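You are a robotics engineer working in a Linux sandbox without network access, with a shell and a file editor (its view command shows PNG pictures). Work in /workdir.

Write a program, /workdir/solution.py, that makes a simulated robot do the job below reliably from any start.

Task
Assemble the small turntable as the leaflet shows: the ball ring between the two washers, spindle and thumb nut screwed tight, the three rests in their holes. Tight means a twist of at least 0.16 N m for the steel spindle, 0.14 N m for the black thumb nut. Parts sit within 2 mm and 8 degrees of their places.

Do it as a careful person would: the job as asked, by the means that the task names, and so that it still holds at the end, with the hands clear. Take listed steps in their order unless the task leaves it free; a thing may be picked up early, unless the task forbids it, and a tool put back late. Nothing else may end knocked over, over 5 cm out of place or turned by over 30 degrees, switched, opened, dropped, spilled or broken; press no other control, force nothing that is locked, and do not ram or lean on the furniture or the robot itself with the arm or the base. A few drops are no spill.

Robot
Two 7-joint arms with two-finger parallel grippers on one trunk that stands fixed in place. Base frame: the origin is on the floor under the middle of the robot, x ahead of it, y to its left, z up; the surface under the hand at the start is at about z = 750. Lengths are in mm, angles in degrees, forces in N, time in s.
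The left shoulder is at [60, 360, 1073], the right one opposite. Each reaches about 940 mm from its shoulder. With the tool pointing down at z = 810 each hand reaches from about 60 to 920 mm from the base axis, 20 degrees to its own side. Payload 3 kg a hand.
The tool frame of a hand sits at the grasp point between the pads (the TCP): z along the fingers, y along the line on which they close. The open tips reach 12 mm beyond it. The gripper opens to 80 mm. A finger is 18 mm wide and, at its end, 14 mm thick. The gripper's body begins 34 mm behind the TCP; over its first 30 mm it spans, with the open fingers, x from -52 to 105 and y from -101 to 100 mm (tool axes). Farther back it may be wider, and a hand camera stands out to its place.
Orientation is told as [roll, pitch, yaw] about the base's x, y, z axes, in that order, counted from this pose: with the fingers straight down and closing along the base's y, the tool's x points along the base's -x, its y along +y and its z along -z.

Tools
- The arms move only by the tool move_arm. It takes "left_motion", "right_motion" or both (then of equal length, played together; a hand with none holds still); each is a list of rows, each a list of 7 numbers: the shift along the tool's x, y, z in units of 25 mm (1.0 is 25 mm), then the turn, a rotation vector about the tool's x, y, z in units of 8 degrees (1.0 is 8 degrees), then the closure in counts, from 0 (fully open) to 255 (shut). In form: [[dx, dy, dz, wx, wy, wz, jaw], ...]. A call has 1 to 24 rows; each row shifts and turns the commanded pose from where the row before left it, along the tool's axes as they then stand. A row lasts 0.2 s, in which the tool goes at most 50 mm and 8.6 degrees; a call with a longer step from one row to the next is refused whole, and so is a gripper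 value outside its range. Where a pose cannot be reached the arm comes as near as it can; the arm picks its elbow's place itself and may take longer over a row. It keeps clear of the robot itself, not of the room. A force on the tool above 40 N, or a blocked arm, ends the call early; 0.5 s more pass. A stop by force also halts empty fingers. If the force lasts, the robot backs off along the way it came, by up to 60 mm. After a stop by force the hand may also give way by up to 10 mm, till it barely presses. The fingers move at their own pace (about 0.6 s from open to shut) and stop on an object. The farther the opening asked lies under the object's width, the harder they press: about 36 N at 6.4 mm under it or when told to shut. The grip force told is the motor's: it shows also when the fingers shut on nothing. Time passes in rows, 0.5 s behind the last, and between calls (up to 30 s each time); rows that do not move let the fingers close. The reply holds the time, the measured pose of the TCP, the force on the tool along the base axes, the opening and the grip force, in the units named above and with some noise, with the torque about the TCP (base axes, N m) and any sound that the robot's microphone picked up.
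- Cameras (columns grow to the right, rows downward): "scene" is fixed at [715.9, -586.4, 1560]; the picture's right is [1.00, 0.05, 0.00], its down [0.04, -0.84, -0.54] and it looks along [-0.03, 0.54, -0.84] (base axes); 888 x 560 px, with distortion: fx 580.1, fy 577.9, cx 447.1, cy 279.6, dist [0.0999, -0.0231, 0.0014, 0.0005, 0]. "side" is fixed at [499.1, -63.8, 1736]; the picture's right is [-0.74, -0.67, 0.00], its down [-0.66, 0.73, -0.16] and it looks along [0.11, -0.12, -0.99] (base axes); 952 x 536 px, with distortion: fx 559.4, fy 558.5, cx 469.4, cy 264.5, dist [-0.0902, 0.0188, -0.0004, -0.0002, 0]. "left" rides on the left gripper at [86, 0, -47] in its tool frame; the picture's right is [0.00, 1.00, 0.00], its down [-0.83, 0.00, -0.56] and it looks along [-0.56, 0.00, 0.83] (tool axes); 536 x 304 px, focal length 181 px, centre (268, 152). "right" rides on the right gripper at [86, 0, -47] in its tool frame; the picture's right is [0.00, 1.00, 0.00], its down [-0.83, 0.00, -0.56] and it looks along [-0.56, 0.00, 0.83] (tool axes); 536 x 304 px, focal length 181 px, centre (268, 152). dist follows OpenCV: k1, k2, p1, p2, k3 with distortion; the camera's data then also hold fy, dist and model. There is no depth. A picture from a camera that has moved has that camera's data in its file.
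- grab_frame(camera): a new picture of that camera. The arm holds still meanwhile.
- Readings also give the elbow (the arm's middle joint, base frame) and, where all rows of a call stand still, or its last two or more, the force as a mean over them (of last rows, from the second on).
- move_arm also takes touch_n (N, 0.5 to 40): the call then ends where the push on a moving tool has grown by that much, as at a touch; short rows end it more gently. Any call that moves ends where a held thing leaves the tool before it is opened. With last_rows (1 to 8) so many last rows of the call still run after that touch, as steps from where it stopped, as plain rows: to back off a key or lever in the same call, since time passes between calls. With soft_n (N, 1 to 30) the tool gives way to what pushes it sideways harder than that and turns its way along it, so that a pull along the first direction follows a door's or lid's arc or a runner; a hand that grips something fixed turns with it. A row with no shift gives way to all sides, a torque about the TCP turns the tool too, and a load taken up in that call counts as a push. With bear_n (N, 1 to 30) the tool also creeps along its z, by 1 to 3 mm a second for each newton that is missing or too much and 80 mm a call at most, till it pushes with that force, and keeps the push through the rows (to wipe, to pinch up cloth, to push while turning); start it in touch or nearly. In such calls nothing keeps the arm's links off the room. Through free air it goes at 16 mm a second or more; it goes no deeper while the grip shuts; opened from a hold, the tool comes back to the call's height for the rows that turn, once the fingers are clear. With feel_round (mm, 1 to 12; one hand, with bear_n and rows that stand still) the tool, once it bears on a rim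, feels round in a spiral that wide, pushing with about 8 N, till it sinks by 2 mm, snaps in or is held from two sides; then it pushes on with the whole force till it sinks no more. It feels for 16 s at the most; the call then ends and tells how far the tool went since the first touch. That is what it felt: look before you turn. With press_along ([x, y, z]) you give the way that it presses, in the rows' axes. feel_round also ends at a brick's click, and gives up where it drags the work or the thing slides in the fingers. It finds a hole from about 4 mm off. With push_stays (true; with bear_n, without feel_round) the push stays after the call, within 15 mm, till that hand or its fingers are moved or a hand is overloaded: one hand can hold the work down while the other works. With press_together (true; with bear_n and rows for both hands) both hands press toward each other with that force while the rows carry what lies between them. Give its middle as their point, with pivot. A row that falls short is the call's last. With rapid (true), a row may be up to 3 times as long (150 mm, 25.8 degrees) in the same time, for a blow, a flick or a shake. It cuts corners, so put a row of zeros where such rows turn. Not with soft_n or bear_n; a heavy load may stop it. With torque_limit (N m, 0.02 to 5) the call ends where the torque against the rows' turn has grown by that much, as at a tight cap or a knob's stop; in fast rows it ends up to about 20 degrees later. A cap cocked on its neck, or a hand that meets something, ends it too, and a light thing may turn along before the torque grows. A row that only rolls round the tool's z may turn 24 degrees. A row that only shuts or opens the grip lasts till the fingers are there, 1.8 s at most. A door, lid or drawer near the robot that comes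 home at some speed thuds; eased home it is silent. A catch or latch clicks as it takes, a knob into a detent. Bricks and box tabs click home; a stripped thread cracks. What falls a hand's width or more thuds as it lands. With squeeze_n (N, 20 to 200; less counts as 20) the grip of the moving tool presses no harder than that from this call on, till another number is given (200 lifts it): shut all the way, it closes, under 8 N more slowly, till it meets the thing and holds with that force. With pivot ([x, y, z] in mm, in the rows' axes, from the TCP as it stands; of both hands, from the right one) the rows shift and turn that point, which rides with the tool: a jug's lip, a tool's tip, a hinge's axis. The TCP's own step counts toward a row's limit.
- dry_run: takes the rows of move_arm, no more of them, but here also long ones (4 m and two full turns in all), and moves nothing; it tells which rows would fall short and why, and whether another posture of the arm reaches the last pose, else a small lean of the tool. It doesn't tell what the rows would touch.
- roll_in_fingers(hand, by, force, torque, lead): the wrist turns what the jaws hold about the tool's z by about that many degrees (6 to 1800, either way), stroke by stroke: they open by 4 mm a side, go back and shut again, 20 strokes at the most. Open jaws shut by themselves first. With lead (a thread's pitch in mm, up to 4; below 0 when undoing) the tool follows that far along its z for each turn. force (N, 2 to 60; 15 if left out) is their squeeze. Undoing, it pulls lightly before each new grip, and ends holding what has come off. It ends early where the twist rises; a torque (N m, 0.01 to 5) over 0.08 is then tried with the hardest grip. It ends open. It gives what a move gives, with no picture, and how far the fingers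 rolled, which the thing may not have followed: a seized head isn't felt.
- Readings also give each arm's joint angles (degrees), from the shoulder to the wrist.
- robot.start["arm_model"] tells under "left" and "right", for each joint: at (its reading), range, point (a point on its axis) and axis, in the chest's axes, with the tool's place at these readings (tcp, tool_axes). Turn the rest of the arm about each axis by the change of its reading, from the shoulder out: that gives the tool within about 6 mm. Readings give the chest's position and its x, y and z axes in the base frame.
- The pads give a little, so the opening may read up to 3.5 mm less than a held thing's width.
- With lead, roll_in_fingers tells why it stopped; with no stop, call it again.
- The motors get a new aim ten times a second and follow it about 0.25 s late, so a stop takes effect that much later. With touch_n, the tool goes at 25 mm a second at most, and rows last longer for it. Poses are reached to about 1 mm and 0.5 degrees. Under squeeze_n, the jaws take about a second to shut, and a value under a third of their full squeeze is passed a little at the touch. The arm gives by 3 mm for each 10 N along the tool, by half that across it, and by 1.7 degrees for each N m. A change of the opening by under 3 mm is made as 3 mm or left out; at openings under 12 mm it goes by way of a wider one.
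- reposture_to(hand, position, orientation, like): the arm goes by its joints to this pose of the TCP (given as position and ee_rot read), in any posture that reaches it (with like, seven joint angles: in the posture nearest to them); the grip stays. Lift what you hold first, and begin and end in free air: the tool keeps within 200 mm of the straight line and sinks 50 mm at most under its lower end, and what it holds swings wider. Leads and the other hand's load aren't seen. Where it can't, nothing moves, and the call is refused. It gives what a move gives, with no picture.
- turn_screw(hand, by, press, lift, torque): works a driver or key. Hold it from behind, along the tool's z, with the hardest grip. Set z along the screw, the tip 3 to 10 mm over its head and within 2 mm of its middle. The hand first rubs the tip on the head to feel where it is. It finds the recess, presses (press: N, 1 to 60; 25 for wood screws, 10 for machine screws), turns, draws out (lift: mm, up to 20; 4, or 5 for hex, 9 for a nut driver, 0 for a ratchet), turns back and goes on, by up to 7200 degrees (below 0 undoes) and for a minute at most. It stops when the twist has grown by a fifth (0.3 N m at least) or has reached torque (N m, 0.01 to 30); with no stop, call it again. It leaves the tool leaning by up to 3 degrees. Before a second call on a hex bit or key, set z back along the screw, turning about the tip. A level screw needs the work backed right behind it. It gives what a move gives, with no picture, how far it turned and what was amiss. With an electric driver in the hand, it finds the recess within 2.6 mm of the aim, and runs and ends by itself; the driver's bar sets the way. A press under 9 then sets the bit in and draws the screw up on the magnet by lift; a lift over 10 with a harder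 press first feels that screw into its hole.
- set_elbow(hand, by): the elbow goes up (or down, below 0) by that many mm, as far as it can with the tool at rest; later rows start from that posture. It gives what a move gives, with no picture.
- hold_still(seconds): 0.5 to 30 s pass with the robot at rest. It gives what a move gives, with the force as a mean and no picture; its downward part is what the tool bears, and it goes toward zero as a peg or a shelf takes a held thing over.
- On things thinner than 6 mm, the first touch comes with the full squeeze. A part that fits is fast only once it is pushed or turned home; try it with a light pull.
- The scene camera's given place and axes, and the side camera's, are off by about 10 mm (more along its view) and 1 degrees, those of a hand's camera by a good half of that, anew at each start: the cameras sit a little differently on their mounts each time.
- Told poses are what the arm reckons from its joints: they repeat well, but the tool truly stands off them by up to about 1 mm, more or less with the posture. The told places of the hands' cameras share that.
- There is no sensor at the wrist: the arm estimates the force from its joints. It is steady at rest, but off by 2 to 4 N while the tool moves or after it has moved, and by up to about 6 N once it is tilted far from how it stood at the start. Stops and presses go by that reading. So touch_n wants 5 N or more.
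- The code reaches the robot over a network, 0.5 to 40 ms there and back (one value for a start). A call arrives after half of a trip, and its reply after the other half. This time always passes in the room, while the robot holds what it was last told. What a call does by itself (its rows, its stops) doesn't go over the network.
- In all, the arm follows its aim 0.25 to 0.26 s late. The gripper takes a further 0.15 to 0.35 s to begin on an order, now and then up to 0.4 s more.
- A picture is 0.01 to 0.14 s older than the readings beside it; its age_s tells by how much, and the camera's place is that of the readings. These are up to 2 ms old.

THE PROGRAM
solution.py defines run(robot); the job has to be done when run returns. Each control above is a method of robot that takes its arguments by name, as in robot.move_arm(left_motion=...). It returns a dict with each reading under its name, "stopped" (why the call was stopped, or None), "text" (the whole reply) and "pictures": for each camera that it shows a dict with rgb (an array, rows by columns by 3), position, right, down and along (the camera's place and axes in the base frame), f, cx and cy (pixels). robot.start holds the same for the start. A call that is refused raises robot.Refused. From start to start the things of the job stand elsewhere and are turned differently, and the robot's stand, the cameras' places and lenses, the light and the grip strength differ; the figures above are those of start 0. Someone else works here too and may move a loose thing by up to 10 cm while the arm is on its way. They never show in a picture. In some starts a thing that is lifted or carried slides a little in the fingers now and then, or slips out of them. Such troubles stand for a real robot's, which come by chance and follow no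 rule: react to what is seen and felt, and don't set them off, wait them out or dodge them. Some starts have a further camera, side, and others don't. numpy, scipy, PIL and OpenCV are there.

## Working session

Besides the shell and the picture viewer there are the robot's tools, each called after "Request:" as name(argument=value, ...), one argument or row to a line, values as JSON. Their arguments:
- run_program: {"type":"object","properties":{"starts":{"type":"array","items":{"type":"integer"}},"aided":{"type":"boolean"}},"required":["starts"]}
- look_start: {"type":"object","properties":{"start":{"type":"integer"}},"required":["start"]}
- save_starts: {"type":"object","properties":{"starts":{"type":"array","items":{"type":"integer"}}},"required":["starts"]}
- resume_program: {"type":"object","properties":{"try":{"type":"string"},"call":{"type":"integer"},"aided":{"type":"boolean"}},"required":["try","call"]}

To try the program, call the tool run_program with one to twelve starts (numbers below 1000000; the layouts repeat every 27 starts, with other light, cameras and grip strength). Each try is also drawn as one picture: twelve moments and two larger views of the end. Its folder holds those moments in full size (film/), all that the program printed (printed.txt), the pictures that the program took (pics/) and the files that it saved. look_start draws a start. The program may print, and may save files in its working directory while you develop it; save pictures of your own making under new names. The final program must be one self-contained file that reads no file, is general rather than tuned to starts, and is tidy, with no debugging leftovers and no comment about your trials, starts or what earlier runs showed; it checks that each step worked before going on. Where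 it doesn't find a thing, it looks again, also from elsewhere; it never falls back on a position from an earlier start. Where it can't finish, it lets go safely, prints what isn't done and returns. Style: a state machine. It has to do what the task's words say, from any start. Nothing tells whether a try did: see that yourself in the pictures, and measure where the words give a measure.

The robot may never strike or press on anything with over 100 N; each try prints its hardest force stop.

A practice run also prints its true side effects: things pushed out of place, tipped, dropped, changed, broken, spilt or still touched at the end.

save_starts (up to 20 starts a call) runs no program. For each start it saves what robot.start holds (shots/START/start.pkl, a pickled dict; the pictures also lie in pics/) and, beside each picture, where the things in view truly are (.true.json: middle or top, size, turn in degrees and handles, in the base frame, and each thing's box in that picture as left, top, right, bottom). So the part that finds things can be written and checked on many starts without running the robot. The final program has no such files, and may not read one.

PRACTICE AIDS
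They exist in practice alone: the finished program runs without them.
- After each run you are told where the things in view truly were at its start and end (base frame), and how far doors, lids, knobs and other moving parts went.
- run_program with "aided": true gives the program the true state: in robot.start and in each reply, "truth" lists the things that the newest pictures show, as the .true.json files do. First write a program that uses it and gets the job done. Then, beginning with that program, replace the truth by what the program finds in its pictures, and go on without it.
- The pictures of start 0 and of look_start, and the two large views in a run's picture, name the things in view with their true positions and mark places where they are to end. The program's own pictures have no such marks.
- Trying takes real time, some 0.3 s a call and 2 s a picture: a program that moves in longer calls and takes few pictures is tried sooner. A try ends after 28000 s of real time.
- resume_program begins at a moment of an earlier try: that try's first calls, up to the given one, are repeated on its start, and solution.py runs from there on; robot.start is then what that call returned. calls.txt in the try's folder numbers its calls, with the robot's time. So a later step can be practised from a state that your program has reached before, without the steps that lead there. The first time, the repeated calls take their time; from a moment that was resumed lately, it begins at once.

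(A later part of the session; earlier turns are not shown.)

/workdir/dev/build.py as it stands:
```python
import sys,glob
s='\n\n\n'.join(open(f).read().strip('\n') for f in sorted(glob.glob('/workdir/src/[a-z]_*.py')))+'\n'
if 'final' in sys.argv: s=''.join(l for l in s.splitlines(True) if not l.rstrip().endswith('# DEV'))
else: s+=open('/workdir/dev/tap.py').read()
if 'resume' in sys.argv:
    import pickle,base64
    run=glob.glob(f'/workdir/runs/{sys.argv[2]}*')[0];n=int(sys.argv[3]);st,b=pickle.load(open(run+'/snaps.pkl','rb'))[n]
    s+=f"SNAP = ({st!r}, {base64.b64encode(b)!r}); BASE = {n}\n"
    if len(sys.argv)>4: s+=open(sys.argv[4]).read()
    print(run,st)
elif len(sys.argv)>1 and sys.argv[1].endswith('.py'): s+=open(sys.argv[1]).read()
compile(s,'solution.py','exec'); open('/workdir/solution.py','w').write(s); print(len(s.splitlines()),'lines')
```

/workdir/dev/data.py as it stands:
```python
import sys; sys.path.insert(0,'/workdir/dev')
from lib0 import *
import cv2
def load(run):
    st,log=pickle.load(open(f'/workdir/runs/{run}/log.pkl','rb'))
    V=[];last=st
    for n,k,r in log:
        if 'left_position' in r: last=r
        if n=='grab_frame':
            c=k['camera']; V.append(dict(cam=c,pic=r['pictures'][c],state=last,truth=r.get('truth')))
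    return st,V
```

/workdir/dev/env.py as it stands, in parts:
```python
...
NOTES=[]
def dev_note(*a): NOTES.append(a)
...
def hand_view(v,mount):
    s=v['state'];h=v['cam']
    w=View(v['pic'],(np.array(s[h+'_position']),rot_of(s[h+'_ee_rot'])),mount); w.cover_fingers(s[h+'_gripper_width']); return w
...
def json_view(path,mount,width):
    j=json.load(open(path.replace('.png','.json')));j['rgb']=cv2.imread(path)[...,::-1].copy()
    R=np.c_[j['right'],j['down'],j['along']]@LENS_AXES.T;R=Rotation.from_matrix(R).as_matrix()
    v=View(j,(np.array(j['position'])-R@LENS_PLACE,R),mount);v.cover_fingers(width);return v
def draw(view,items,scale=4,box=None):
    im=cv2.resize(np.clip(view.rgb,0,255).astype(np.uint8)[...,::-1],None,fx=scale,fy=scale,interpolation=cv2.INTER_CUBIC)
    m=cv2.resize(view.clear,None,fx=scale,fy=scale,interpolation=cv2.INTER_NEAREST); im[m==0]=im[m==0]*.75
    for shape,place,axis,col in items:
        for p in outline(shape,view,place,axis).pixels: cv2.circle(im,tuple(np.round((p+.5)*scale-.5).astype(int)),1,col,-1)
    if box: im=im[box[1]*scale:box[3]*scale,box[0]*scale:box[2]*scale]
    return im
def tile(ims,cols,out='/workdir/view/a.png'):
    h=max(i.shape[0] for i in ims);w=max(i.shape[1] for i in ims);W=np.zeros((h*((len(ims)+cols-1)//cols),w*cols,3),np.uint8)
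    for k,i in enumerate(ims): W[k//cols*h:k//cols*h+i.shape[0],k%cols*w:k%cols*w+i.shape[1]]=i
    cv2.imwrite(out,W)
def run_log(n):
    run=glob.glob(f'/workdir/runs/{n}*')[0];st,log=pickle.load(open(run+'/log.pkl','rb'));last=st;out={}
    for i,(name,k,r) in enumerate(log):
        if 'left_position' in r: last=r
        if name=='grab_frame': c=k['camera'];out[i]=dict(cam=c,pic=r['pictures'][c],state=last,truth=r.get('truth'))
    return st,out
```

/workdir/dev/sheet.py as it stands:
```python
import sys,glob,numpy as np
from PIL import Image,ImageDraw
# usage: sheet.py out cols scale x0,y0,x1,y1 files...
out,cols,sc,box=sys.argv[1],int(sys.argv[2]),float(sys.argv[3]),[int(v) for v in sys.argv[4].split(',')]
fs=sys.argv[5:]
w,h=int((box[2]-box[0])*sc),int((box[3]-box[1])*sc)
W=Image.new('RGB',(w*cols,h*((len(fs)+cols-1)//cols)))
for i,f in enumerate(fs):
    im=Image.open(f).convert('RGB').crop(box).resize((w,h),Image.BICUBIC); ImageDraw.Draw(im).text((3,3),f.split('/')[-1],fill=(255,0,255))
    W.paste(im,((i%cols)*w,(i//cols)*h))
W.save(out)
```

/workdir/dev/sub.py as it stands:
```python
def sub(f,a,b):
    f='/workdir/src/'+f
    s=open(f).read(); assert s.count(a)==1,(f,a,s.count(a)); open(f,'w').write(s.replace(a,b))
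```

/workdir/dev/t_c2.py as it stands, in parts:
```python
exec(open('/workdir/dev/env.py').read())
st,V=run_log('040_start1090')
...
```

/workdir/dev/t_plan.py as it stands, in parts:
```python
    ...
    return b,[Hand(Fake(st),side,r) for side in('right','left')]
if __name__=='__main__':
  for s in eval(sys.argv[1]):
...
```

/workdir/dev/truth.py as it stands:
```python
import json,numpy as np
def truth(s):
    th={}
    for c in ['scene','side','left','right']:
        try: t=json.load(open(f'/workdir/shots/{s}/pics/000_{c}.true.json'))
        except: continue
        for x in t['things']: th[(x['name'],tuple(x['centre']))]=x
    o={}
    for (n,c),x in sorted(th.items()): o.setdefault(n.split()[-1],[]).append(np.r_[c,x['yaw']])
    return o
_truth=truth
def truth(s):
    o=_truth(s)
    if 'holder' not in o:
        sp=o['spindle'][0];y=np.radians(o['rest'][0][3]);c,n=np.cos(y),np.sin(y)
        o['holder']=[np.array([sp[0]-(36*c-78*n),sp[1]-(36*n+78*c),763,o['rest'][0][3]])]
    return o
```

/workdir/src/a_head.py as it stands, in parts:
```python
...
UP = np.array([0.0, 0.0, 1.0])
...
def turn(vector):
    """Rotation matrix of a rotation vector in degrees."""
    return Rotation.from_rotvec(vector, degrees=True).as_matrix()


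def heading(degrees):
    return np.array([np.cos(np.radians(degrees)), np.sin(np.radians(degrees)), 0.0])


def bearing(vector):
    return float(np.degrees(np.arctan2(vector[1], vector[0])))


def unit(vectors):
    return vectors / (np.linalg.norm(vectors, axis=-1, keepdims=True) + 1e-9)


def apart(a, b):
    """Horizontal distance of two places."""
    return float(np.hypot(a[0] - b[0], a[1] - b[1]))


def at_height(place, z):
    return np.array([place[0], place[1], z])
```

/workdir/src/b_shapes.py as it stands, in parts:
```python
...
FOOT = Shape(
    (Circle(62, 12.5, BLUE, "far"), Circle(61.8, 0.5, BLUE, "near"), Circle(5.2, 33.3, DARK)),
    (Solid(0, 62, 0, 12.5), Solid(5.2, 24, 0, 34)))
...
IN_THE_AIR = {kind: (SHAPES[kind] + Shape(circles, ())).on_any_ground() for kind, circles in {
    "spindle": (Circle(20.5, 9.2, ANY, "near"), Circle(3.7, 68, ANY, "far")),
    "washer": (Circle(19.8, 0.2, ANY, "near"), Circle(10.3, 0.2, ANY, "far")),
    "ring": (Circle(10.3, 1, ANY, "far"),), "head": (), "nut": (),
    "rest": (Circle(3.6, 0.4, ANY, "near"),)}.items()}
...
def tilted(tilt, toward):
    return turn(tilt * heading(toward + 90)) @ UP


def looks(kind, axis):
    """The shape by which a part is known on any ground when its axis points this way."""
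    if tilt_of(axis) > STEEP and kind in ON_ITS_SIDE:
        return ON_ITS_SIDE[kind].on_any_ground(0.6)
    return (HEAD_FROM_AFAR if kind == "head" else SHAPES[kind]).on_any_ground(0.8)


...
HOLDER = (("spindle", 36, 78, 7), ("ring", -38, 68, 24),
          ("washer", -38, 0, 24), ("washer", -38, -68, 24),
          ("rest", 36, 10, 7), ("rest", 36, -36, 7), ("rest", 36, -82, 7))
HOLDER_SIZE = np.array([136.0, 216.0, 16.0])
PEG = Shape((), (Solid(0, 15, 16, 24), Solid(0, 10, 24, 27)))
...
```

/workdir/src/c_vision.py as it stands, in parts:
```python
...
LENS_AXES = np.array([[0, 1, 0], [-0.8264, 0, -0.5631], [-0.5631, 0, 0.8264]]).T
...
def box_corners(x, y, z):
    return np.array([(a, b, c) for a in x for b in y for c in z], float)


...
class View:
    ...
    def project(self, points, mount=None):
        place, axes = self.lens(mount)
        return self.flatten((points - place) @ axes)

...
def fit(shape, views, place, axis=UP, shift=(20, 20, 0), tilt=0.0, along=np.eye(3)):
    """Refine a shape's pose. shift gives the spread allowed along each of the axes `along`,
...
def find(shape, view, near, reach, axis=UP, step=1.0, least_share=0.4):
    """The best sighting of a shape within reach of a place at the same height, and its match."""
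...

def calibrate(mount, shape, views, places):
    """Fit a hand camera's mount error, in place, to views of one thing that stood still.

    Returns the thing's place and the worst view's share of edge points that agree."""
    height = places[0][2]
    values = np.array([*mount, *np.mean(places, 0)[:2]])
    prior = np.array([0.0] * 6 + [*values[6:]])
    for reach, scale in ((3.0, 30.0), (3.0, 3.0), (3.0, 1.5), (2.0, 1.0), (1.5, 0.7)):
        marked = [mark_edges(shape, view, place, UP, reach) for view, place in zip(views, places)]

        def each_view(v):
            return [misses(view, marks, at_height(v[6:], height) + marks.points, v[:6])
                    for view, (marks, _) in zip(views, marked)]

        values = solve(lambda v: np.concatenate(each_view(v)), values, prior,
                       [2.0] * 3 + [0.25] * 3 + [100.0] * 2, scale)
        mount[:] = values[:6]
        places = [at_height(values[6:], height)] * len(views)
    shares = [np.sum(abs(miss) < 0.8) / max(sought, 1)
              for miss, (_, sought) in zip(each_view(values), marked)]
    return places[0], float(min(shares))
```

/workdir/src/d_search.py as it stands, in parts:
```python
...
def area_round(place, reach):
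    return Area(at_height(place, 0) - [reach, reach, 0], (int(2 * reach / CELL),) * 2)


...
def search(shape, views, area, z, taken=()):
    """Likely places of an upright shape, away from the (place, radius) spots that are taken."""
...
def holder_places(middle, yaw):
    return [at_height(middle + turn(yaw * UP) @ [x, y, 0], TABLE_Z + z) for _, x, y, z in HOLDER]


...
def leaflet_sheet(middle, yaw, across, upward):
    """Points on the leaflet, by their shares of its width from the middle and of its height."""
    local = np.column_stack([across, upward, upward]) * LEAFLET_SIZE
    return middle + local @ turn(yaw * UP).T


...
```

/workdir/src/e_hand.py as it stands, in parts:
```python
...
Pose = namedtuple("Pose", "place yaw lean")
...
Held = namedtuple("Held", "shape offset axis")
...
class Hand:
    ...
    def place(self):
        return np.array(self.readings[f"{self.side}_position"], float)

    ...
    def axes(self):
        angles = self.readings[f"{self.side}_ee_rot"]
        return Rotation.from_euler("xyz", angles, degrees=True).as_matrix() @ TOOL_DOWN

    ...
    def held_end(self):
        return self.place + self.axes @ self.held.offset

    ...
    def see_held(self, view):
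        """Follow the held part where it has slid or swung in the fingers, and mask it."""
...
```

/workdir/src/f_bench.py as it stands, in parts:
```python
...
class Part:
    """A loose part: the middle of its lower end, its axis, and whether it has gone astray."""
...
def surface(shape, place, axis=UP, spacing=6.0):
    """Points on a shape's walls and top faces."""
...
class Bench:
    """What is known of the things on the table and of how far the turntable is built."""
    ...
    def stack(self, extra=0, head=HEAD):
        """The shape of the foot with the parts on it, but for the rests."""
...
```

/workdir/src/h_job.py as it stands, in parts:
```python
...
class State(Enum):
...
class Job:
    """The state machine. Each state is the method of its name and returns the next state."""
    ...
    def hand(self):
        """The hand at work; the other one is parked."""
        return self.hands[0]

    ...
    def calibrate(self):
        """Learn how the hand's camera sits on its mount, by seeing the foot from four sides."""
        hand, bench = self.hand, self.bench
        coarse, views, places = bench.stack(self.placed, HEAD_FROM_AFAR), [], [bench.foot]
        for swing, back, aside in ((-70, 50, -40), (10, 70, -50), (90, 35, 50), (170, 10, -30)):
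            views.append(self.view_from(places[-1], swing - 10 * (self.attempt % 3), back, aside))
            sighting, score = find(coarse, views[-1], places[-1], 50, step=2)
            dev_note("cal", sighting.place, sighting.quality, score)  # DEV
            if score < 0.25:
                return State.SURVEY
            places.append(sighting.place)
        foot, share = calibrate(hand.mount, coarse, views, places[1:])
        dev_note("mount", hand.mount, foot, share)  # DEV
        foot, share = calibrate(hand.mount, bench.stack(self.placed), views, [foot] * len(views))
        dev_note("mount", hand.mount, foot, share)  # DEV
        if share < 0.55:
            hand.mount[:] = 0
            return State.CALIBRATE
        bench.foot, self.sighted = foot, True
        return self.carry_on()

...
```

View /workdir/runs/039_start1090/film.png

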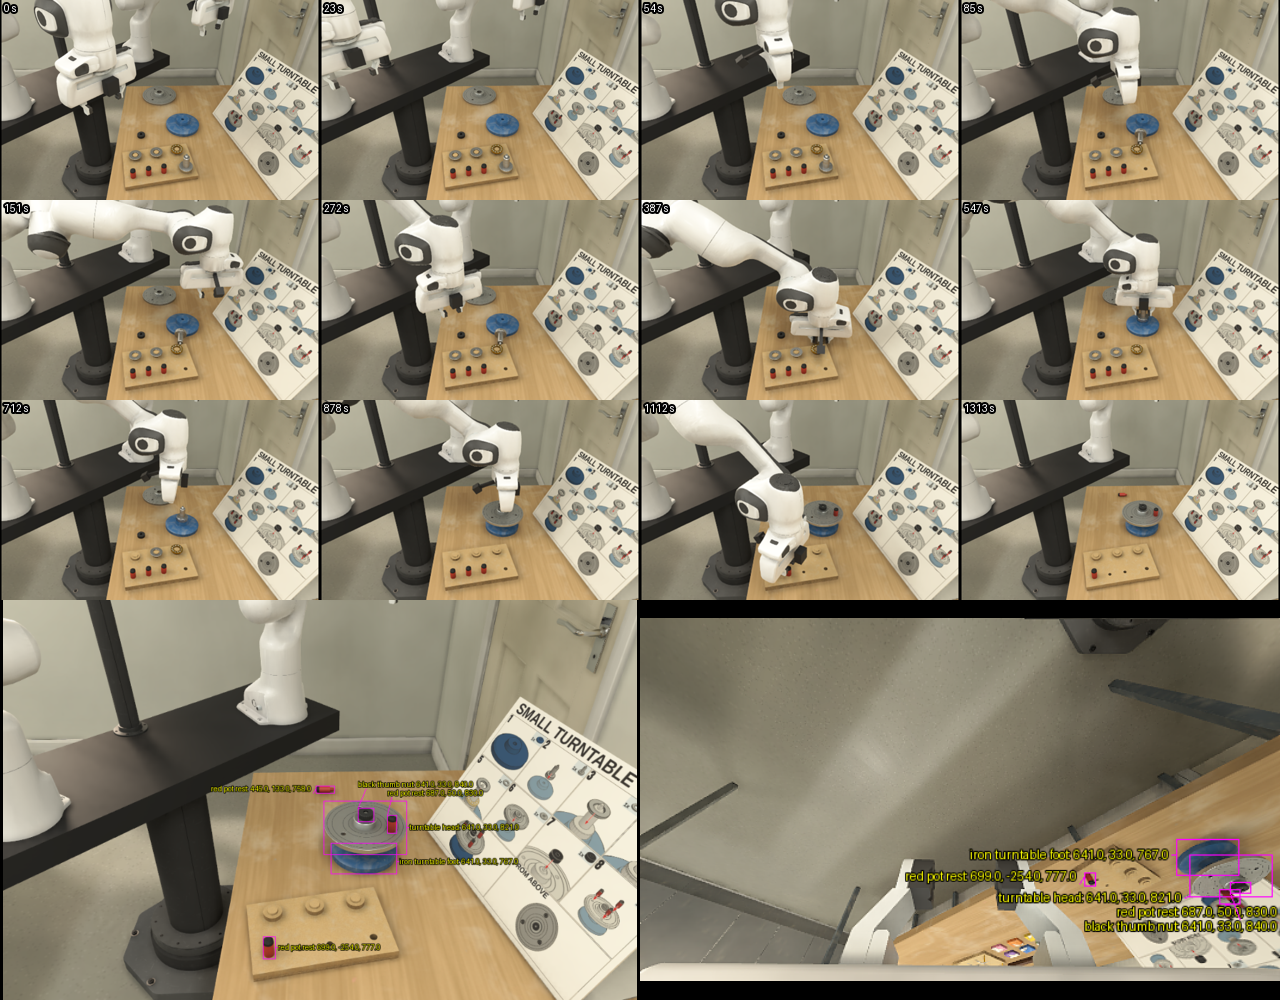

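```bash
cd /workdir; Q=runs/039_start1090; awk '{printf "%s:%s:%s ", $1,$2,substr($4,1,4)}' $Q/calls.txt | tr ' ' '\n' | tail -115 | tr '\n' ' '; echo; python - <<'E'
import glob,json,numpy as np
for f in sorted(glob.glob('/workdir/runs/039_start1090/pics/*.json'))[-26:]:
    j=json.load(open(f)); print(f.split('/')[-1],j['position'],j['along'])
E
python dev/sheet.py view/a.png 3 0.8 0,0,536,304 $(ls $Q/pics/*.png | tail -12)
```

```text
417:1157.1:dry_ 418:1157.2:dry_ 419:1157.3:dry_ 420:1157.5:dry_ 421:1157.6:dry_ 422:1157.8:dry_ 423:1165.0:move 424:1166.1:move 425:1167.5:move 426:1168.2:move 427:1168.2:grab 428:1169.4:move 429:1171.7:move 430:1172.8:move 431:1174.6:move 432:1174.7:dry_ 433:1176.8:move 434:1181.2:move 435:1182.5:move 436:1182.5:grab 437:1182.9:dry_ 438:1184.6:move 439:1186.1:move 440:1188.5:move 441:1188.6:dry_ 442:1190.3:move 443:1192.0:move 444:1193.4:move 445:1193.4:grab 446:1193.7:dry_ 447:1195.5:move 448:1197.0:move 449:1199.2:move 450:1199.2:dry_ 451:1201.0:move 452:1202.7:move 453:1204.1:move 454:1204.1:grab 455:1205.6:move 456:1210.9:move 457:1212.2:move 458:1214.6:move 459:1214.6:grab 460:1214.7:grab 461:1214.7:grab 462:1214.7:grab 463:1218.3:move 464:1218.5:dry_ 465:1223.4:move 466:1224.5:move 467:1224.5:grab 468:1224.9:dry_ 469:1226.4:move 470:1228.0:move 471:1230.3:move 472:1230.5:dry_ 473:1232.2:move 474:1233.9:move 475:1235.1:move 476:1235.1:grab 477:1235.4:dry_ 478:1237.1:move 479:1238.7:move 480:1240.0:move 481:1242.3:move 482:1242.5:dry_ 483:1244.2:move 484:1246.0:move 485:1247.1:move 486:1247.1:grab 487:1247.5:dry_ 488:1249.2:move 489:1250.7:move 490:1252.1:move 491:1253.4:move 492:1255.7:move 493:1255.9:dry_ 494:1257.6:move 495:1259.4:move 496:1260.5:move 497:1260.5:grab 498:1260.8:dry_ 499:1262.6:move 500:1264.1:move 501:1266.5:move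 502:1266.6:dry_ 503:1268.3:move 504:1270.1:move 505:1271.2:move 506:1271.2:grab 507:1271.6:dry_ 508:1273.3:move 509:1274.8:move 510:1276.2:move 511:1278.5:move 512:1278.7:dry_ 513:1278.7:dry_ 514:1280.2:move 515:1282.0:move 516:1283.1:move 517:1283.1:grab 518:1283.5:dry_ 519:1285.2:move 520:1286.7:move 521:1288.9:move 522:1290.8:move 523:1295.9:move 524:1298.0:move 525:1302.0:move 526:1303.2:move 527:1303.9:move 528:1305.6:move 529:1308.8:move 530:1311.1:move 531:1313.2:move 
358_right.json [567.2, -10.7, 939.0] [0.4874, 0.2783, -0.8277]
369_right.json [537.1, -38.4, 937.8] [0.4637, 0.3142, -0.8283]
373_right.json [495.8, -154.7, 860.3] [0.4925, 0.2763, -0.8253]
380_right.json [581.7, -29.0, 938.0] [0.3978, 0.3979, -0.8267]
401_right.json [538.6, -38.4, 936.6] [0.4639, 0.3144, -0.8283]
405_right.json [666.6, -205.2, 878.6] [0.5452, 0.1452, -0.8256]
413_right.json [613.7, 7.7, 926.4] [0.4904, 0.281, -0.8249]
425_right.json [607.5, -2.0, 936.7] [0.4698, 0.304, -0.8288]
429_right.json [640.1, -243.8, 879.5] [0.5422, 0.1418, -0.8282]
446_right.json [618.8, -104.1, 952.2] [0.3807, -0.4199, -0.8238]
448_right.json [591.7, -303.3, 952.4] [0.4713, 0.2965, -0.8306]
450_right.json [780.6, -365.4, 952.0] [-0.2093, 0.5217, -0.8271]
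466_right.json [796.7, -265.8, 864.8] [-0.5122, 0.4339, -0.7412]
476_right.json [522.9, 142.2, 976.1] [0.5248, -0.5263, -0.669]
485_right.json [547.7, 159.1, 984.5] [0.3757, -0.6439, -0.6664]
494_right.json [547.5, 159.4, 983.8] [0.3715, -0.6442, -0.6686]
499_scene.json [1090.7, -557.0, 1381.9] [-0.5626, 0.5989, -0.5699]
500_right.json [363.1, -420.7, 1117.2] [0.5622, -0.0009, -0.827]
501_left.json [363.6, 420.0, 1117.7] [0.5626, -0.0016, -0.8267]
502_side.json [453.7, 117.9, 1770.7] [0.1523, -0.1569, -0.9758]
507_right.json [686.1, -71.5, 1005.6] [-0.3213, 0.3179, -0.892]
516_right.json [687.4, -72.0, 1017.3] [-0.3146, 0.3123, -0.8963]
526_right.json [687.6, -72.9, 1017.9] [-0.3151, 0.3152, -0.8952]
537_right.json [687.9, -72.6, 1017.0] [-0.3196, 0.3153, -0.8936]
546_right.json [687.9, -73.7, 1017.7] [-0.3207, 0.3188, -0.8919]
558_right.json [673.9, -60.7, 1015.8] [-0.2355, 0.2332, -0.9435]
```

View /workdir/view/a.png

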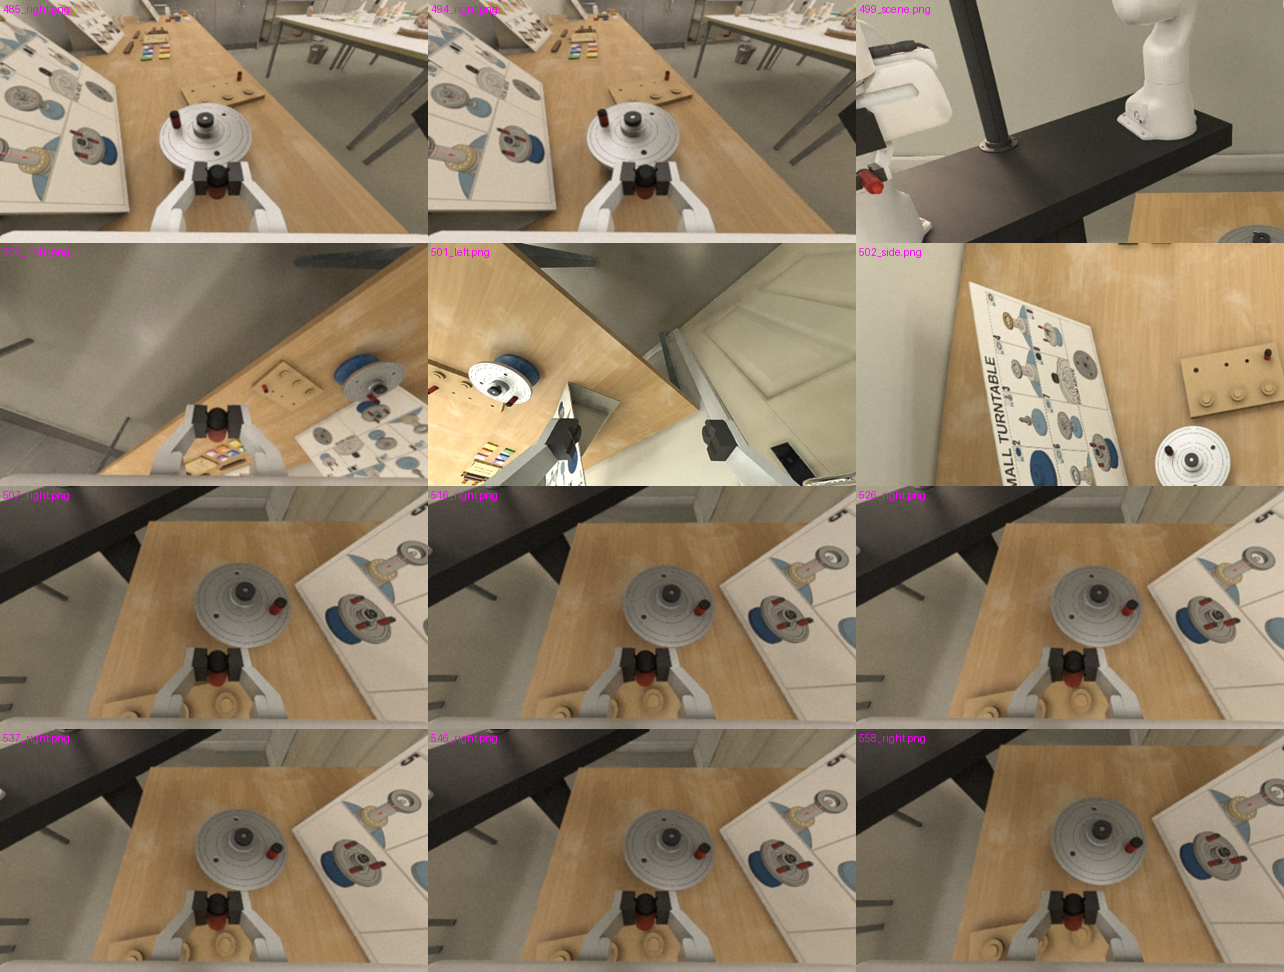

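```bash
cd /workdir; python - <<'E'
exec(open('dev/sub.py').read())
sub('c_vision.py','''def calibrate(mount, shape, views, places):''','''def calibrate_roughly(mount, shape, view, near):
    """Set a hand camera's mount error along its view, in place, by how large a shape looks."""
    scores = {}
    for depth in range(-30, 31, 5):
        mount[:3] = depth * LENS_AXES[:, 2]
        scores[depth] = find(shape, view, near, 50, step=2)[1]
    mount[:3] = max(scores, key=scores.get) * LENS_AXES[:, 2]


def calibrate(mount, shape, views, places):''')
sub('c_vision.py','[2.0] * 3 + [0.25] * 3 + [100.0] * 2','[2.0, 2.0, 4.0] + [0.25] * 3 + [100.0] * 2')
sub('h_job.py','''            sighting, score = find(coarse, views[-1], places[-1], 50, step=2)
            dev_note("cal", sighting.place, sighting.quality, score)  # DEV
            if score < 0.25:
                return State.SURVEY
''','''            if not hand.mount.any():
                calibrate_roughly(hand.mount, coarse, views[-1], places[-1])
            sighting, score = find(coarse, views[-1], places[-1], 50, step=2)
            dev_note("cal", hand.mount[:3], sighting.place, sighting.quality, score)  # DEV
            if score < 0.25:
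                hand.mount[:] = 0
                return State.SURVEY
''')
E
cat > dev/t_c3.py <<'E'
exec(open('/workdir/dev/env.py').read())
import os
def cal(files,rough,foot):
    m=np.zeros(6);views=[];places=[foot];sc=[]
    for f in files:
        views.append(json_view(f,m,80))
        if rough and not m.any(): calibrate_roughly(m,FOOT,views[-1],places[-1])
        s,c=find(FOOT,views[-1],places[-1],50,step=2);places.append(s.place);sc.append(c)
    r=m[:3].copy();f,sh=calibrate(m,FOOT,views,places[1:]);f,sh=calibrate(m,FOOT,views,[f]*4)
    return r,np.array(sc),m,f,round(sh,2)
if __name__=='__main__':
  for run in sorted(glob.glob('/workdir/runs/03[89]*')):
    fs=[f for f in sorted(glob.glob(run+'/pics/*.png')) if not os.path.basename(f).startswith('000')]
    fs=fs[7:11] if '1090' in run else fs[:4]
    j=json.load(open(fs[0].replace('.png','.json')));p=np.array(j['position']);a=np.array(j['along']);foot=p+a*(750-p[2])/a[2]
    foot=search(FOOT,[json_view(fs[0],np.zeros(6),80)],area_round(foot,150),750)[0][1]
    t=time.time();r,sc,m,f,sh=cal(fs,True,foot);r0,sc0,m0,f0,sh0=cal(fs,False,foot)
    print(run[-9:],'rough z %.0f'%r[2],'min score %.2f (%.2f)'%(sc.min(),sc0.min()),m,sh,'diff %.2f %.2f'%(abs(m-m0).max(),abs(f-f0).max()),sh0)
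E
python dev/t_c3.py
```

```text
8_start29 rough z 0 min score 0.71 (0.71) [-4.32 -2.97  1.71  0.46 -0.2   0.04] 0.95 diff 0.00 0.00 0.95
8_start40 rough z 0 min score 0.78 (0.78) [-1.04 -3.56 -0.64 -0.05  0.19  0.52] 0.94 diff 0.00 0.00 0.94
8_start42 rough z 0 min score 0.73 (0.73) [ 3.72  5.34 -1.11 -0.1   0.2  -0.34] 0.99 diff 0.00 0.00 0.99
8_start43 rough z 8 min score 0.73 (0.44) [ 1.27  1.41  7.56  0.19 -0.11  0.08] 0.96 diff 0.02 0.01 0.96
8_start45 rough z 4 min score 0.68 (0.51) [ 5.19  3.82  5.22 -0.2   0.31  0.08] 0.96 diff 0.03 0.01 0.96
8_start46 rough z -4 min score 0.73 (0.68) [-5.33 -1.19 -1.24  0.18 -0.23  0.2 ] 0.99 diff 0.02 0.00 0.99
8_start47 rough z -4 min score 0.75 (0.47) [-3.89 -3.63 -4.71  0.46 -0.28  0.19] 0.99 diff 0.02 0.00 0.99
8_start48 rough z -8 min score 0.73 (0.52) [-0.37  3.5  -4.63 -0.19 -0.09 -0.32] 0.97 diff 0.01 0.01 0.97
8_start49 rough z -12 min score 0.77 (0.32) [  5.17   0.4  -11.98  -0.07   0.     0.03] 1.0 diff 0.02 0.01 1.0
8_start50 rough z 0 min score 0.77 (0.77) [-2.28  4.4   1.92 -0.13  0.   -0.1 ] 0.96 diff 0.00 0.00 0.96
8_start52 rough z 0 min score 0.75 (0.75) [ 0.77  2.63  1.4  -0.12 -0.16 -0.09] 1.0 diff 0.00 0.00 1.0
8_start53 rough z 8 min score 0.71 (0.45) [-6.89  1.02  8.    0.07 -0.17 -0.07] 0.96 diff 0.04 0.00 0.96
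start1080 rough z 4 min score 0.73 (0.70) [-5.36  3.27  3.56 -0.04 -0.16 -0.1 ] 0.99 diff 0.03 0.01 0.99
start1081 rough z 0 min score 0.77 (0.77) [ 3.04  0.76 -0.28  0.1   0.37 -0.1 ] 0.99 diff 0.00 0.00 0.99
start1083 rough z -12 min score 0.71 (0.34) [-0.69 -7.27 -9.82  0.24 -0.24  0.17] 0.99 diff 0.04 0.02 0.99
start1084 rough z 8 min score 0.77 (0.47) [-2.77 -2.39  7.37  0.18 -0.06  0.17] 0.96 diff 0.02 0.01 0.96
start1085 rough z -12 min score 0.73 (0.38) [ 0.95 -6.67 -8.57 -0.12 -0.17  0.24] 0.97 diff 0.01 0.00 0.96
start1086 rough z -4 min score 0.77 (0.61) [ 7.37 -1.37 -5.3   0.37  0.38 -0.27] 0.95 diff 0.02 0.00 0.96
start1087 rough z 4 min score 0.72 (0.62) [-1.22 -1.14  3.55 -0.11 -0.04 -0.04] 1.0 diff 0.03 0.01 1.0
start1088 rough z 4 min score 0.75 (0.62) [-5.91  1.74  4.82 -0.02 -0.31  0.  ] 0.98 diff 0.03 0.00 0.98
start1089 rough z 4 min score 0.67 (0.44) [-2.69  2.25  6.33  0.15  0.01 -0.04] 0.96 diff 0.07 0.00 0.96
start1090 rough z -12 min score 0.63 (0.23) [  5.    -2.62 -12.89   0.33  -0.29   0.02] 0.91 diff 0.06 0.01 0.9
start1091 rough z 4 min score 0.69 (0.57) [-4.69 -2.33  5.13  0.29 -0.13 -0.13] 1.0 diff 0.05 0.01 0.99
start1092 rough z -4 min score 0.73 (0.59) [ 3.1   3.38 -3.75  0.18  0.08 -0.28] 0.99 diff 0.03 0.00 0.99
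```

```bash
cd /workdir; awk '$1>=388 && $1<=417{printf "%s:%s:%s ", $1,$2,substr($4,1,4)}' runs/039_start1090/calls.txt; cat > dev/x_from.py <<'E'

def mk_job(robot, foot, holder, spindle, leaflet, mount, side='right'):
    job = Job(robot); b = job.bench; b.foot = np.array([*foot, 750.]); m = np.array([*holder[:2], 750.])
    yaw = min((apart(holder_places(m, y)[0], spindle), y) for y in holder[2] + np.arange(0, 360, 90))[1]
    parts = [Part(k, p) for (k, *_), p in zip(HOLDER, holder_places(m, yaw))]
    half = HOLDER_SIZE / 2
    top = box_corners(np.linspace(-half[0], half[0], 24), np.linspace(-half[1], half[1], 37), [16]) @ turn(yaw * UP).T + m
    b.holder = np.vstack([top] + [surface(PEG, at_height(p.place, 750)) for p in parts if p.kind in ('washer', 'ring')])
    b.spots = [at_height(p, 750) for p in [b.foot] + [p.place for p in parts]]
    L = np.array([*leaflet[:2], 750.]); ly = min(leaflet[2] + np.arange(0, 360, 90), key=lambda y: abs((y + 90 - bearing(L - b.foot) + 180) % 360 - 180))
    sh = box_corners(np.linspace(-.5, .5, 36), np.linspace(0, 1, 25), [0]); b.leaflet = leaflet_sheet(L - 67 * heading(ly + 90), ly, sh[:, 0], sh[:, 1])
    job.hands.sort(key=lambda h: h.side != side); job.hand.mount[:] = mount; job.sighted = True
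    return job, parts
E
cat dev/x_from.py > dev/x_1090.py; cat >> dev/x_1090.py <<'E'
def _run(robot):
    job, parts = mk_job(robot, (641, 33), (714, -168, -35), (789, -125), (912, 154, -30), [5, -2.62, -12.89, .33, -.29, .02])
    b = job.bench; b.spots += [np.array([434., 124, 750]), np.array([571., -111, 750])]
    b.done = 7; b.filled = [0]; b.head_turn = 20.; b.loose = parts[5:7]; job.part = parts[5]; job.part.strayed = True
    job.run(State.HUNT)
E
python dev/build.py dev/x_1090.py
```

```text
388:1109.1:move 389:1110.4:move 390:1111.2:move 391:1111.2:grab 392:1112.4:move 393:1113.7:move 394:1115.0:move 395:1116.4:move 396:1117.7:move 397:1119.0:move 398:1120.4:move 399:1121.7:move 400:1123.1:move 401:1125.4:move 402:1126.7:move 403:1128.5:move 404:1129.9:move 405:1131.1:move 406:1134.2:move 407:1134.2:grab 408:1138.0:move 409:1138.0:grab 410:1141.8:move 411:1141.8:grab 412:1152.0:move 413:1156.6:dry_ 414:1156.7:dry_ 415:1156.9:dry_ 416:1157.0:dry_ 417:1157.1:dry_ 1985 lines
```

Request:
resume_program(
  try="039_start1090",
  call=411,
  aided=true,
)

```text
start 1090: the program ran to its end; ended at 1317 s after 112 calls; force stops 0; side effects: none; picture: runs/041_start1090/film.png
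truly, at the start (base frame, mm): iron turntable foot middle [642.0, 36.0, 767.0], turned -44.0 degrees; steel washer middle [644.0, -202.0, 776.0], turned -35.0 degrees; brass ball ring middle [722.0, -91.0, 777.0], turned -35.0 degrees; steel washer middle [683.0, -146.0, 776.0], turned -35.0 degrees; turntable head middle [434.0, 124.0, 761.0], turned -52.0 degrees; red pot rest middle [749.0, -181.0, 777.0], turned -35.0 degrees; red pot rest middle [723.0, -218.0, 777.0], turned -35.0 degrees; red pot rest middle [696.0, -256.0, 777.0], turned -35.0 degrees; steel spindle middle [789.0, -125.0, 791.0], turned 145.0 degrees; black thumb nut middle [571.0, -111.0, 755.0], turned -28.0 degrees; parts holder middle [714.0, -168.0, 763.0], turned -35.0 degrees; small turntable leaflet middle [912.0, 154.0, 883.0], turned -30.0 degrees
truly, at the end (base frame, mm): iron turntable foot middle [641.0, 33.0, 767.0], turned -50.0 degrees; steel washer middle [641.0, 33.0, 798.0], turned -22.0 degrees; brass ball ring middle [641.0, 33.0, 803.0], turned -22.0 degrees; steel washer middle [641.0, 33.0, 808.0], turned -22.0 degrees; turntable head middle [641.0, 33.0, 821.0], turned -69.0 degrees; red pot rest middle [687.0, 51.0, 830.0], turned -21.0 degrees; red pot rest middle [633.0, -16.0, 830.0], turned 87.0 degrees; red pot rest middle [602.0, 65.0, 830.0], turned -52.0 degrees; steel spindle middle [641.0, 33.0, 809.0], turned 5.0 degrees; black thumb nut middle [641.0, 33.0, 840.0], turned 9.0 degrees
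The turntable is assembled.
```

```bash
cd /workdir; grep -v "dry\|hunt" runs/041*/notes.txt | cut -c1-230 | head -60
```

```text
#0 t1142 7 rest HUNT 
    truth rest[687, 51, 830]t0 rest[719, -198, 774]t90 rest[696, -256, 777]t0
    found [ 719.17 -199.2   774.58] [ 0.76 -0.65  0.  ]
#7 t1156 7 rest PLAN foot[641, 33, 767]t0 rest[687, 51, 830]t0 rest[719, -198, 774]t90 rest[696, -256, 777]t0
    plan 67.20 ([ 727.56 -206.31  781.58] 139.74 22) (right (16 32.00 31) 1)
#18 t1165 7 rest APPROACH 
    stray 0.86
#23 t1180 7 rest GRASP foot[641, 33, 767]t0 rest[687, 51, 830]t0 rest[719, -198, 774]t90 rest[696, -256, 777]t0
    grasp [ 0.24 -0.49  0.82] 15.00 40.10
#27 t1186 7 rest ALIGN 
    goal 23.97 ([598.79  71.91 841.5 ] 120.00 -68.00) 1
    held [ 1.01 -0.   -0.65] swing 0 0.83 (1.94 1.40 1.04 1.15 1.45 1.12 0.74 0.82 1.26)
    stack [ 0.84 -0.73  0.  ] 0.49 0.18
#32 t1194 7 rest ALIGN 
    goal 23.99 ([596.81  68.54 842.15] 150.00 -68.00) 1
    held [ 0.04 -0.    0.36] swing 0 0.83 (2.01 1.25 1.18 0.93 1.37 1.17 0.74 0.74 1.10)
    stack [0.73 0.02 0.  ] 0.54 0.18
#38 t1199 7 rest SURVEY 
    survey ((2.66 [636.  27. 750.]) (2.53 [639.  27. 750.]))
#46 t1213 7 rest ALIGN 
    goal 23.94 ([630.7  -28.09 841.79] -60.00 -68.00) 2
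    held [ 0.08 -0.    0.31] swing 0 0.83 (2.09 1.50 1.56 1.29 1.64 1.12 1.22 0.54 1.10)
    stack [4.38 6.4  0.  ] 0.66 0.26
    holes 0 2.25 0.51
    hole 1 [-1.36  0.58 -0.  ] 0.67
    hole 2 [ 0.35 -0.65 -0.  ] 1.00
#51 t1219 7 rest SEAT foot[641, 33, 767]t0 rest[687, 51, 830]t0 rest[663, -82, 872]t0 rest[696, -256, 777]t0
    entry [ 0.19 -0.65  2.62]
    seat True [ 0.56 -0.38  3.8 ] (-1.30 -3.00 3.00) stopped in row 9 (ri
    held [ 0.32 -0.   -0.78] swing 0 0.86 (2.13 1.56 0.77 1.14 1.75 0.52 1.37 0.80 0.97)
#64 t1237 7 rest PRESS 
    press 1.10 0.00 [ 0.63 -0.44  1.1 ] stopped in row 4 (ri
#71 t1250 7 rest INSPECT foot[641, 33, 767]t0 rest[688, 51, 830]t0 rest[633, -16, 830]t0 rest[696, -256, 777]t0
    stack [1.45 0.91 0.  ] 0.79 0.38
    holes 0 2.65 0.66
    hole 1 [ 0.13  0.65 -0.  ] 0.83
    inspect [ 0.43 -0.   -0.08] 1.17 0.98
#74 t1252 8 rest CALIBRATE 
    cal [  5.    -2.62 -12.89] [642.92  32.81 750.  ] 0.84 0.91
    cal [  5.    -2.62 -12.89] [639.72  30.4  750.  ] 0.60 0.67
    cal [  5.    -2.62 -12.89] [641.55  34.55 750.  ] 0.76 0.74
    cal [  5.    -2.62 -12.89] [641.01  31.82 750.  ] 0.62 0.80
    mount [  6.15  -2.84 -11.19   0.24  -0.53   0.03] [641.59  33.11 750.  ] 0.79
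    mount [  5.6   -2.65 -10.89   0.31  -0.66  -0.09] [641.14  33.15 750.  ] 0.77
#82 t1267 8 rest PLAN foot[641, 33, 767]t0 rest[688, 51, 830]t0 rest[633, -16, 830]t0 rest[696, -256, 777]t0
    plan 28.41 ([ 696.46 -255.82  782.  ] 15.00 0) (right (16 32.00 25) 1)
#82 t1267 8 rest APPROACH 
    part [ 0.36  0.17 -0.  ] 0.96 0.94
#87 t1278 8 rest GRASP foot[641, 33, 767]t0 rest[688, 51, 830]t0 rest[633, -16, 830]t0 rest[696, -256, 777]t0
    grasp [-0.22  0.95  0.1 ] 15.20 39.60
#91 t1285 8 rest ALIGN 
    goal 15.35 ([602.7   65.07 835.1 ] 0.00 0.10) 1
    held [ 0.   -0.    0.36] swing 0 0.55 (1.65 0.78 0.91 0.77 0.58 0.93 0.66 1.11 0.51)
    stack [-0.03  0.   -0.  ] 0.94 0.49
    holes 0 1.60 0.63
    hole 1 [-0.39 -0.34 -0.  ] 1.00
#95 t1292 8 rest SEAT foot[641, 33, 767]t0 rest[688, 51, 830]t0 rest[633, -16, 830]t0 rest[602, 65, 875]t1
    entry [0.13 0.06 3.3 ]
    seat True [ 0.81  0.66 -1.  ] (-2.20 -0.80 8.10) None
#101 t1302 8 rest INSPECT foot[641, 33, 767]t0 rest[687, 51, 830]t0 rest[633, -16, 830]t0 rest[602, 65, 830]t0
```

```bash
cd /workdir; cat > dev/t_c4.py <<'E'
exec(open('/workdir/dev/env.py').read())
st,V=run_log('041_start1090')
b=Bench();b.done=7;ims=[]
for k in V:
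    if V[k]['cam']!='right' or k<27: continue
    o=[]
    for m in ([5,-2.62,-12.89,.33,-.29,.02],[5.6,-2.65,-10.89,.31,-.66,-.09]):
        v=hand_view(V[k],np.array(m));s,sc=find(b.stack(),v,np.array([641.,33,750]),30,step=1.5,least_share=.2)
        f=fit(b.stack(),[v],s.place,shift=(20,20,20))
        o.append(f'{s.place[:2]} q{s.quality:.2f} s{sc:.2f} free {f.place} {f.quality:.2f}')
        if len(o)==1 and len(ims)<3 and k in (30,31,35,36,37,49,50):
            c=v.project(s.place+70*UP).astype(int);ims.append(draw(v,[(b.stack(),s.place,UP,(0,255,0))],3,(c[0]-70,c[1]-60,c[0]+70,c[1]+60)))
    print(k,V[k]['state']['right_ee_rot'],*o)
tile(ims,3)
E
python dev/t_c4.py
```

```text
31 [0.0, 68.0, 120.1] [641.84  32.26] q0.48 s0.15 free [641.21  33.3  752.73] 0.71 [642.    31.62] q0.67 s0.28 free [641.61  32.16 751.29] 0.71
37 [-0.8, 68.1, 149.1] [641.73  33.03] q0.52 s0.16 free [640.88  33.89 752.53] 0.71 [642.25  32.66] q0.67 s0.28 free [641.75  33.06 751.17] 0.71
42 [0.2, 0.1, 0.3] [639.47  31.19] q0.33 s0.10 free [639.29  30.96 750.13] 0.33 [640.    31.83] q0.34 s0.10 free [640.28  32.31 749.67] 0.34
49 [-0.2, 68.1, -60.2] [640.41  33.41] q0.65 s0.25 free [640.47  32.51 751.73] 0.74 [640.16  33.93] q0.75 s0.32 free [640.2   33.68 750.47] 0.74
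62 [0.1, 67.9, -60.1] [640.53  33.77] q0.58 s0.20 free [640.38  32.72 751.26] 0.86 [640.09  34.14] q0.85 s0.46 free [640.04  33.86 750.58] 0.86
73 [-0.2, -0.2, 31.0] [641.75  33.73] q0.79 s0.38 free [641.4   33.23 750.84] 0.84 [641.22  33.29] q0.85 s0.44 free [641.26  33.34 749.91] 0.85
75 [0.0, 0.3, -36.0] [641.52  32.97] q0.83 s0.38 free [641.03  33.08 750.69] 0.82 [640.94  33.3 ] q0.81 s0.46 free [641.07  33.28 749.82] 0.82
77 [-0.1, 0.0, 43.9] [641.73  33.72] q0.73 s0.30 free [641.53  33.27 750.57] 0.75 [641.24  33.12] q0.76 s0.33 free [641.3   33.29 749.78] 0.75
79 [0.1, 0.2, 123.9] [641.53  34.14] q0.77 s0.35 free [641.58  33.61 750.77] 0.79 [641.19  33.34] q0.79 s0.38 free [641.18  33.5  749.77] 0.81
81 [0.0, -0.2, -155.9] [640.73  32.93] q0.64 s0.26 free [641.19  33.25 751.42] 0.87 [641.09  33.01] q0.86 s0.51 free [641.16  33.09 750.24] 0.86
86 [-0.1, -0.1, 15.0] [641.  33.] q0.00 s0.00 free [641.  33. 750.] 0.00 [641.  33.] q0.00 s0.00 free [641.  33. 750.] 0.00
94 [-0.1, 0.0, 0.1] [641.67  32.47] q0.74 s0.38 free [641.23  32.76 750.79] 0.77 [641.13  33.15] q0.77 s0.45 free [641.31  33.05 749.66] 0.76
103 [0.2, 0.0, 38.0] [641.75  32.95] q0.82 s0.44 free [641.28  32.94 750.75] 0.86 [641.01  33.32] q0.85 s0.47 free [641.23  33.33 749.62] 0.85
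105 [-0.1, -0.1, 31.0] [641.91  33.79] q0.71 s0.33 free [641.46  33.19 751.09] 0.78 [641.37  33.38] q0.78 s0.41 free [641.32  33.32 750.11] 0.79
107 [-0.1, 0.0, 38.1] [642.45  32.8 ] q0.75 s0.37 free [641.71  32.85 751.14] 0.87 [641.67  33.24] q0.87 s0.49 free [641.67  33.24 750.01] 0.87
109 [0.1, -0.1, 33.2] [642.09  32.58] q0.46 s0.14 free [641.25  32.71 751.76] 0.88 [641.42  32.98] q0.89 s0.66 free [641.41  32.95 750.21] 0.88
```

```bash
cd /workdir; cat > dev/t_c5.py <<'E'
exec(open('/workdir/dev/env.py').read())
class H(Hand):
    def __init__(s,v,held): s.v=v;s.held=held
    place=property(lambda s:s.v.tool[0]);axes=property(lambda s:s.v.tool[1])
    @property
    def pose(s):
        a=s.axes;yaw=bearing(a[:,1])-90;return Pose(s.place,yaw,np.degrees(np.arctan2(a[:,2]@heading(yaw),-a[2,2])))
m=np.array([5,-2.62,-12.89,.33,-.29,.02]);ims=[]
for h0 in (31,25):
  ax=tilted(112,0);held=Held(IN_THE_AIR['rest'],-h0*ax,ax)
  for n in (476,485,494,507,516,526,558):
    v=json_view(f'/workdir/runs/039_start1090/pics/{n}_right.png',m,15);h=H(v,held)
    if n==476:
        ax=UP@h.axes;ax=unit(ax*[1,0,1]);h.held=held=Held(IN_THE_AIR['rest'],-h0*ax,ax)
    old=h.held_end.copy();oa=h.axes@held.axis;v2=copy(v);v2.clear=v.clear.copy();h.see_held(v);held=h.held
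    print(n,h.pose.place,round(h.pose.yaw),round(h.pose.lean,1),'end z %.1f'%old[2],*NOTES[-1][1:5])
    if h0==31 and n in (476,485,507): ims.append(draw(v2,[(held.shape,old,oa,(0,255,0)),(held.shape,h.held_end,h.axes@held.axis,(0,0,255))],4,(220,185,320,265)))
tile(ims,3)
E
python dev/t_c5.py
```

```text
476 [547.59 117.37 884.57] -225 -82.3 end z 853.6 [-2.46 -0.   -0.83] swing 0 0.5769230769230769
485 [565.59 128.62 893.09] -240 -82.5 end z 861.3 [ -6.39  -0.   -15.91] swing 0 0.7777777777777778
494 [564.73 128.85 892.29] -240 -82.3 end z 844.5 [ 0.22 -0.    0.5 ] swing 0 0.6666666666666666
507 [686.12 -71.96 907.6 ] -45 -61.1 end z 860.4 [-20.45   0.01   1.99] swing 32 1.0
516 [688.12 -73.12 919.3 ] -45 -60.6 end z 874.0 [-0.13  0.   -0.41] swing 0 0.8
526 [688.3  -73.66 919.9 ] -45 -60.7 end z 874.2 [-0.26 -0.   -0.54] swing 0 0.7272727272727273
558 [683.16 -70.05 918.68] -45 -53.6 end z 871.4 [  1.19  -0.   -13.52] swing 0 0.7
476 [547.59 117.37 884.57] -225 -82.3 end z 859.6 [ -6.26  -0.   -16.77] swing 0 0.6
485 [565.59 128.62 893.09] -240 -82.5 end z 851.3 [-0.43 -0.   -0.88] swing 0 0.7692307692307693
494 [564.73 128.85 892.29] -240 -82.3 end z 849.6 [-0.09 -0.   -0.26] swing 0 0.8076923076923077
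507 [686.12 -71.96 907.6 ] -45 -61.1 end z 865.1 [0.02 0.   0.56] swing 0 0.6
516 [688.12 -73.12 919.3 ] -45 -60.6 end z 877.5 [1.96 0.   1.02] swing -7 0.8484848484848485
526 [688.3  -73.66 919.9 ] -45 -60.7 end z 879.1 [ 0.27 -0.    0.84] swing 0 0.6363636363636364
558 [683.16 -70.05 918.68] -45 -53.6 end z 880.5 [ 0.88 -0.   -0.43] swing 0 0.3939393939393939
```

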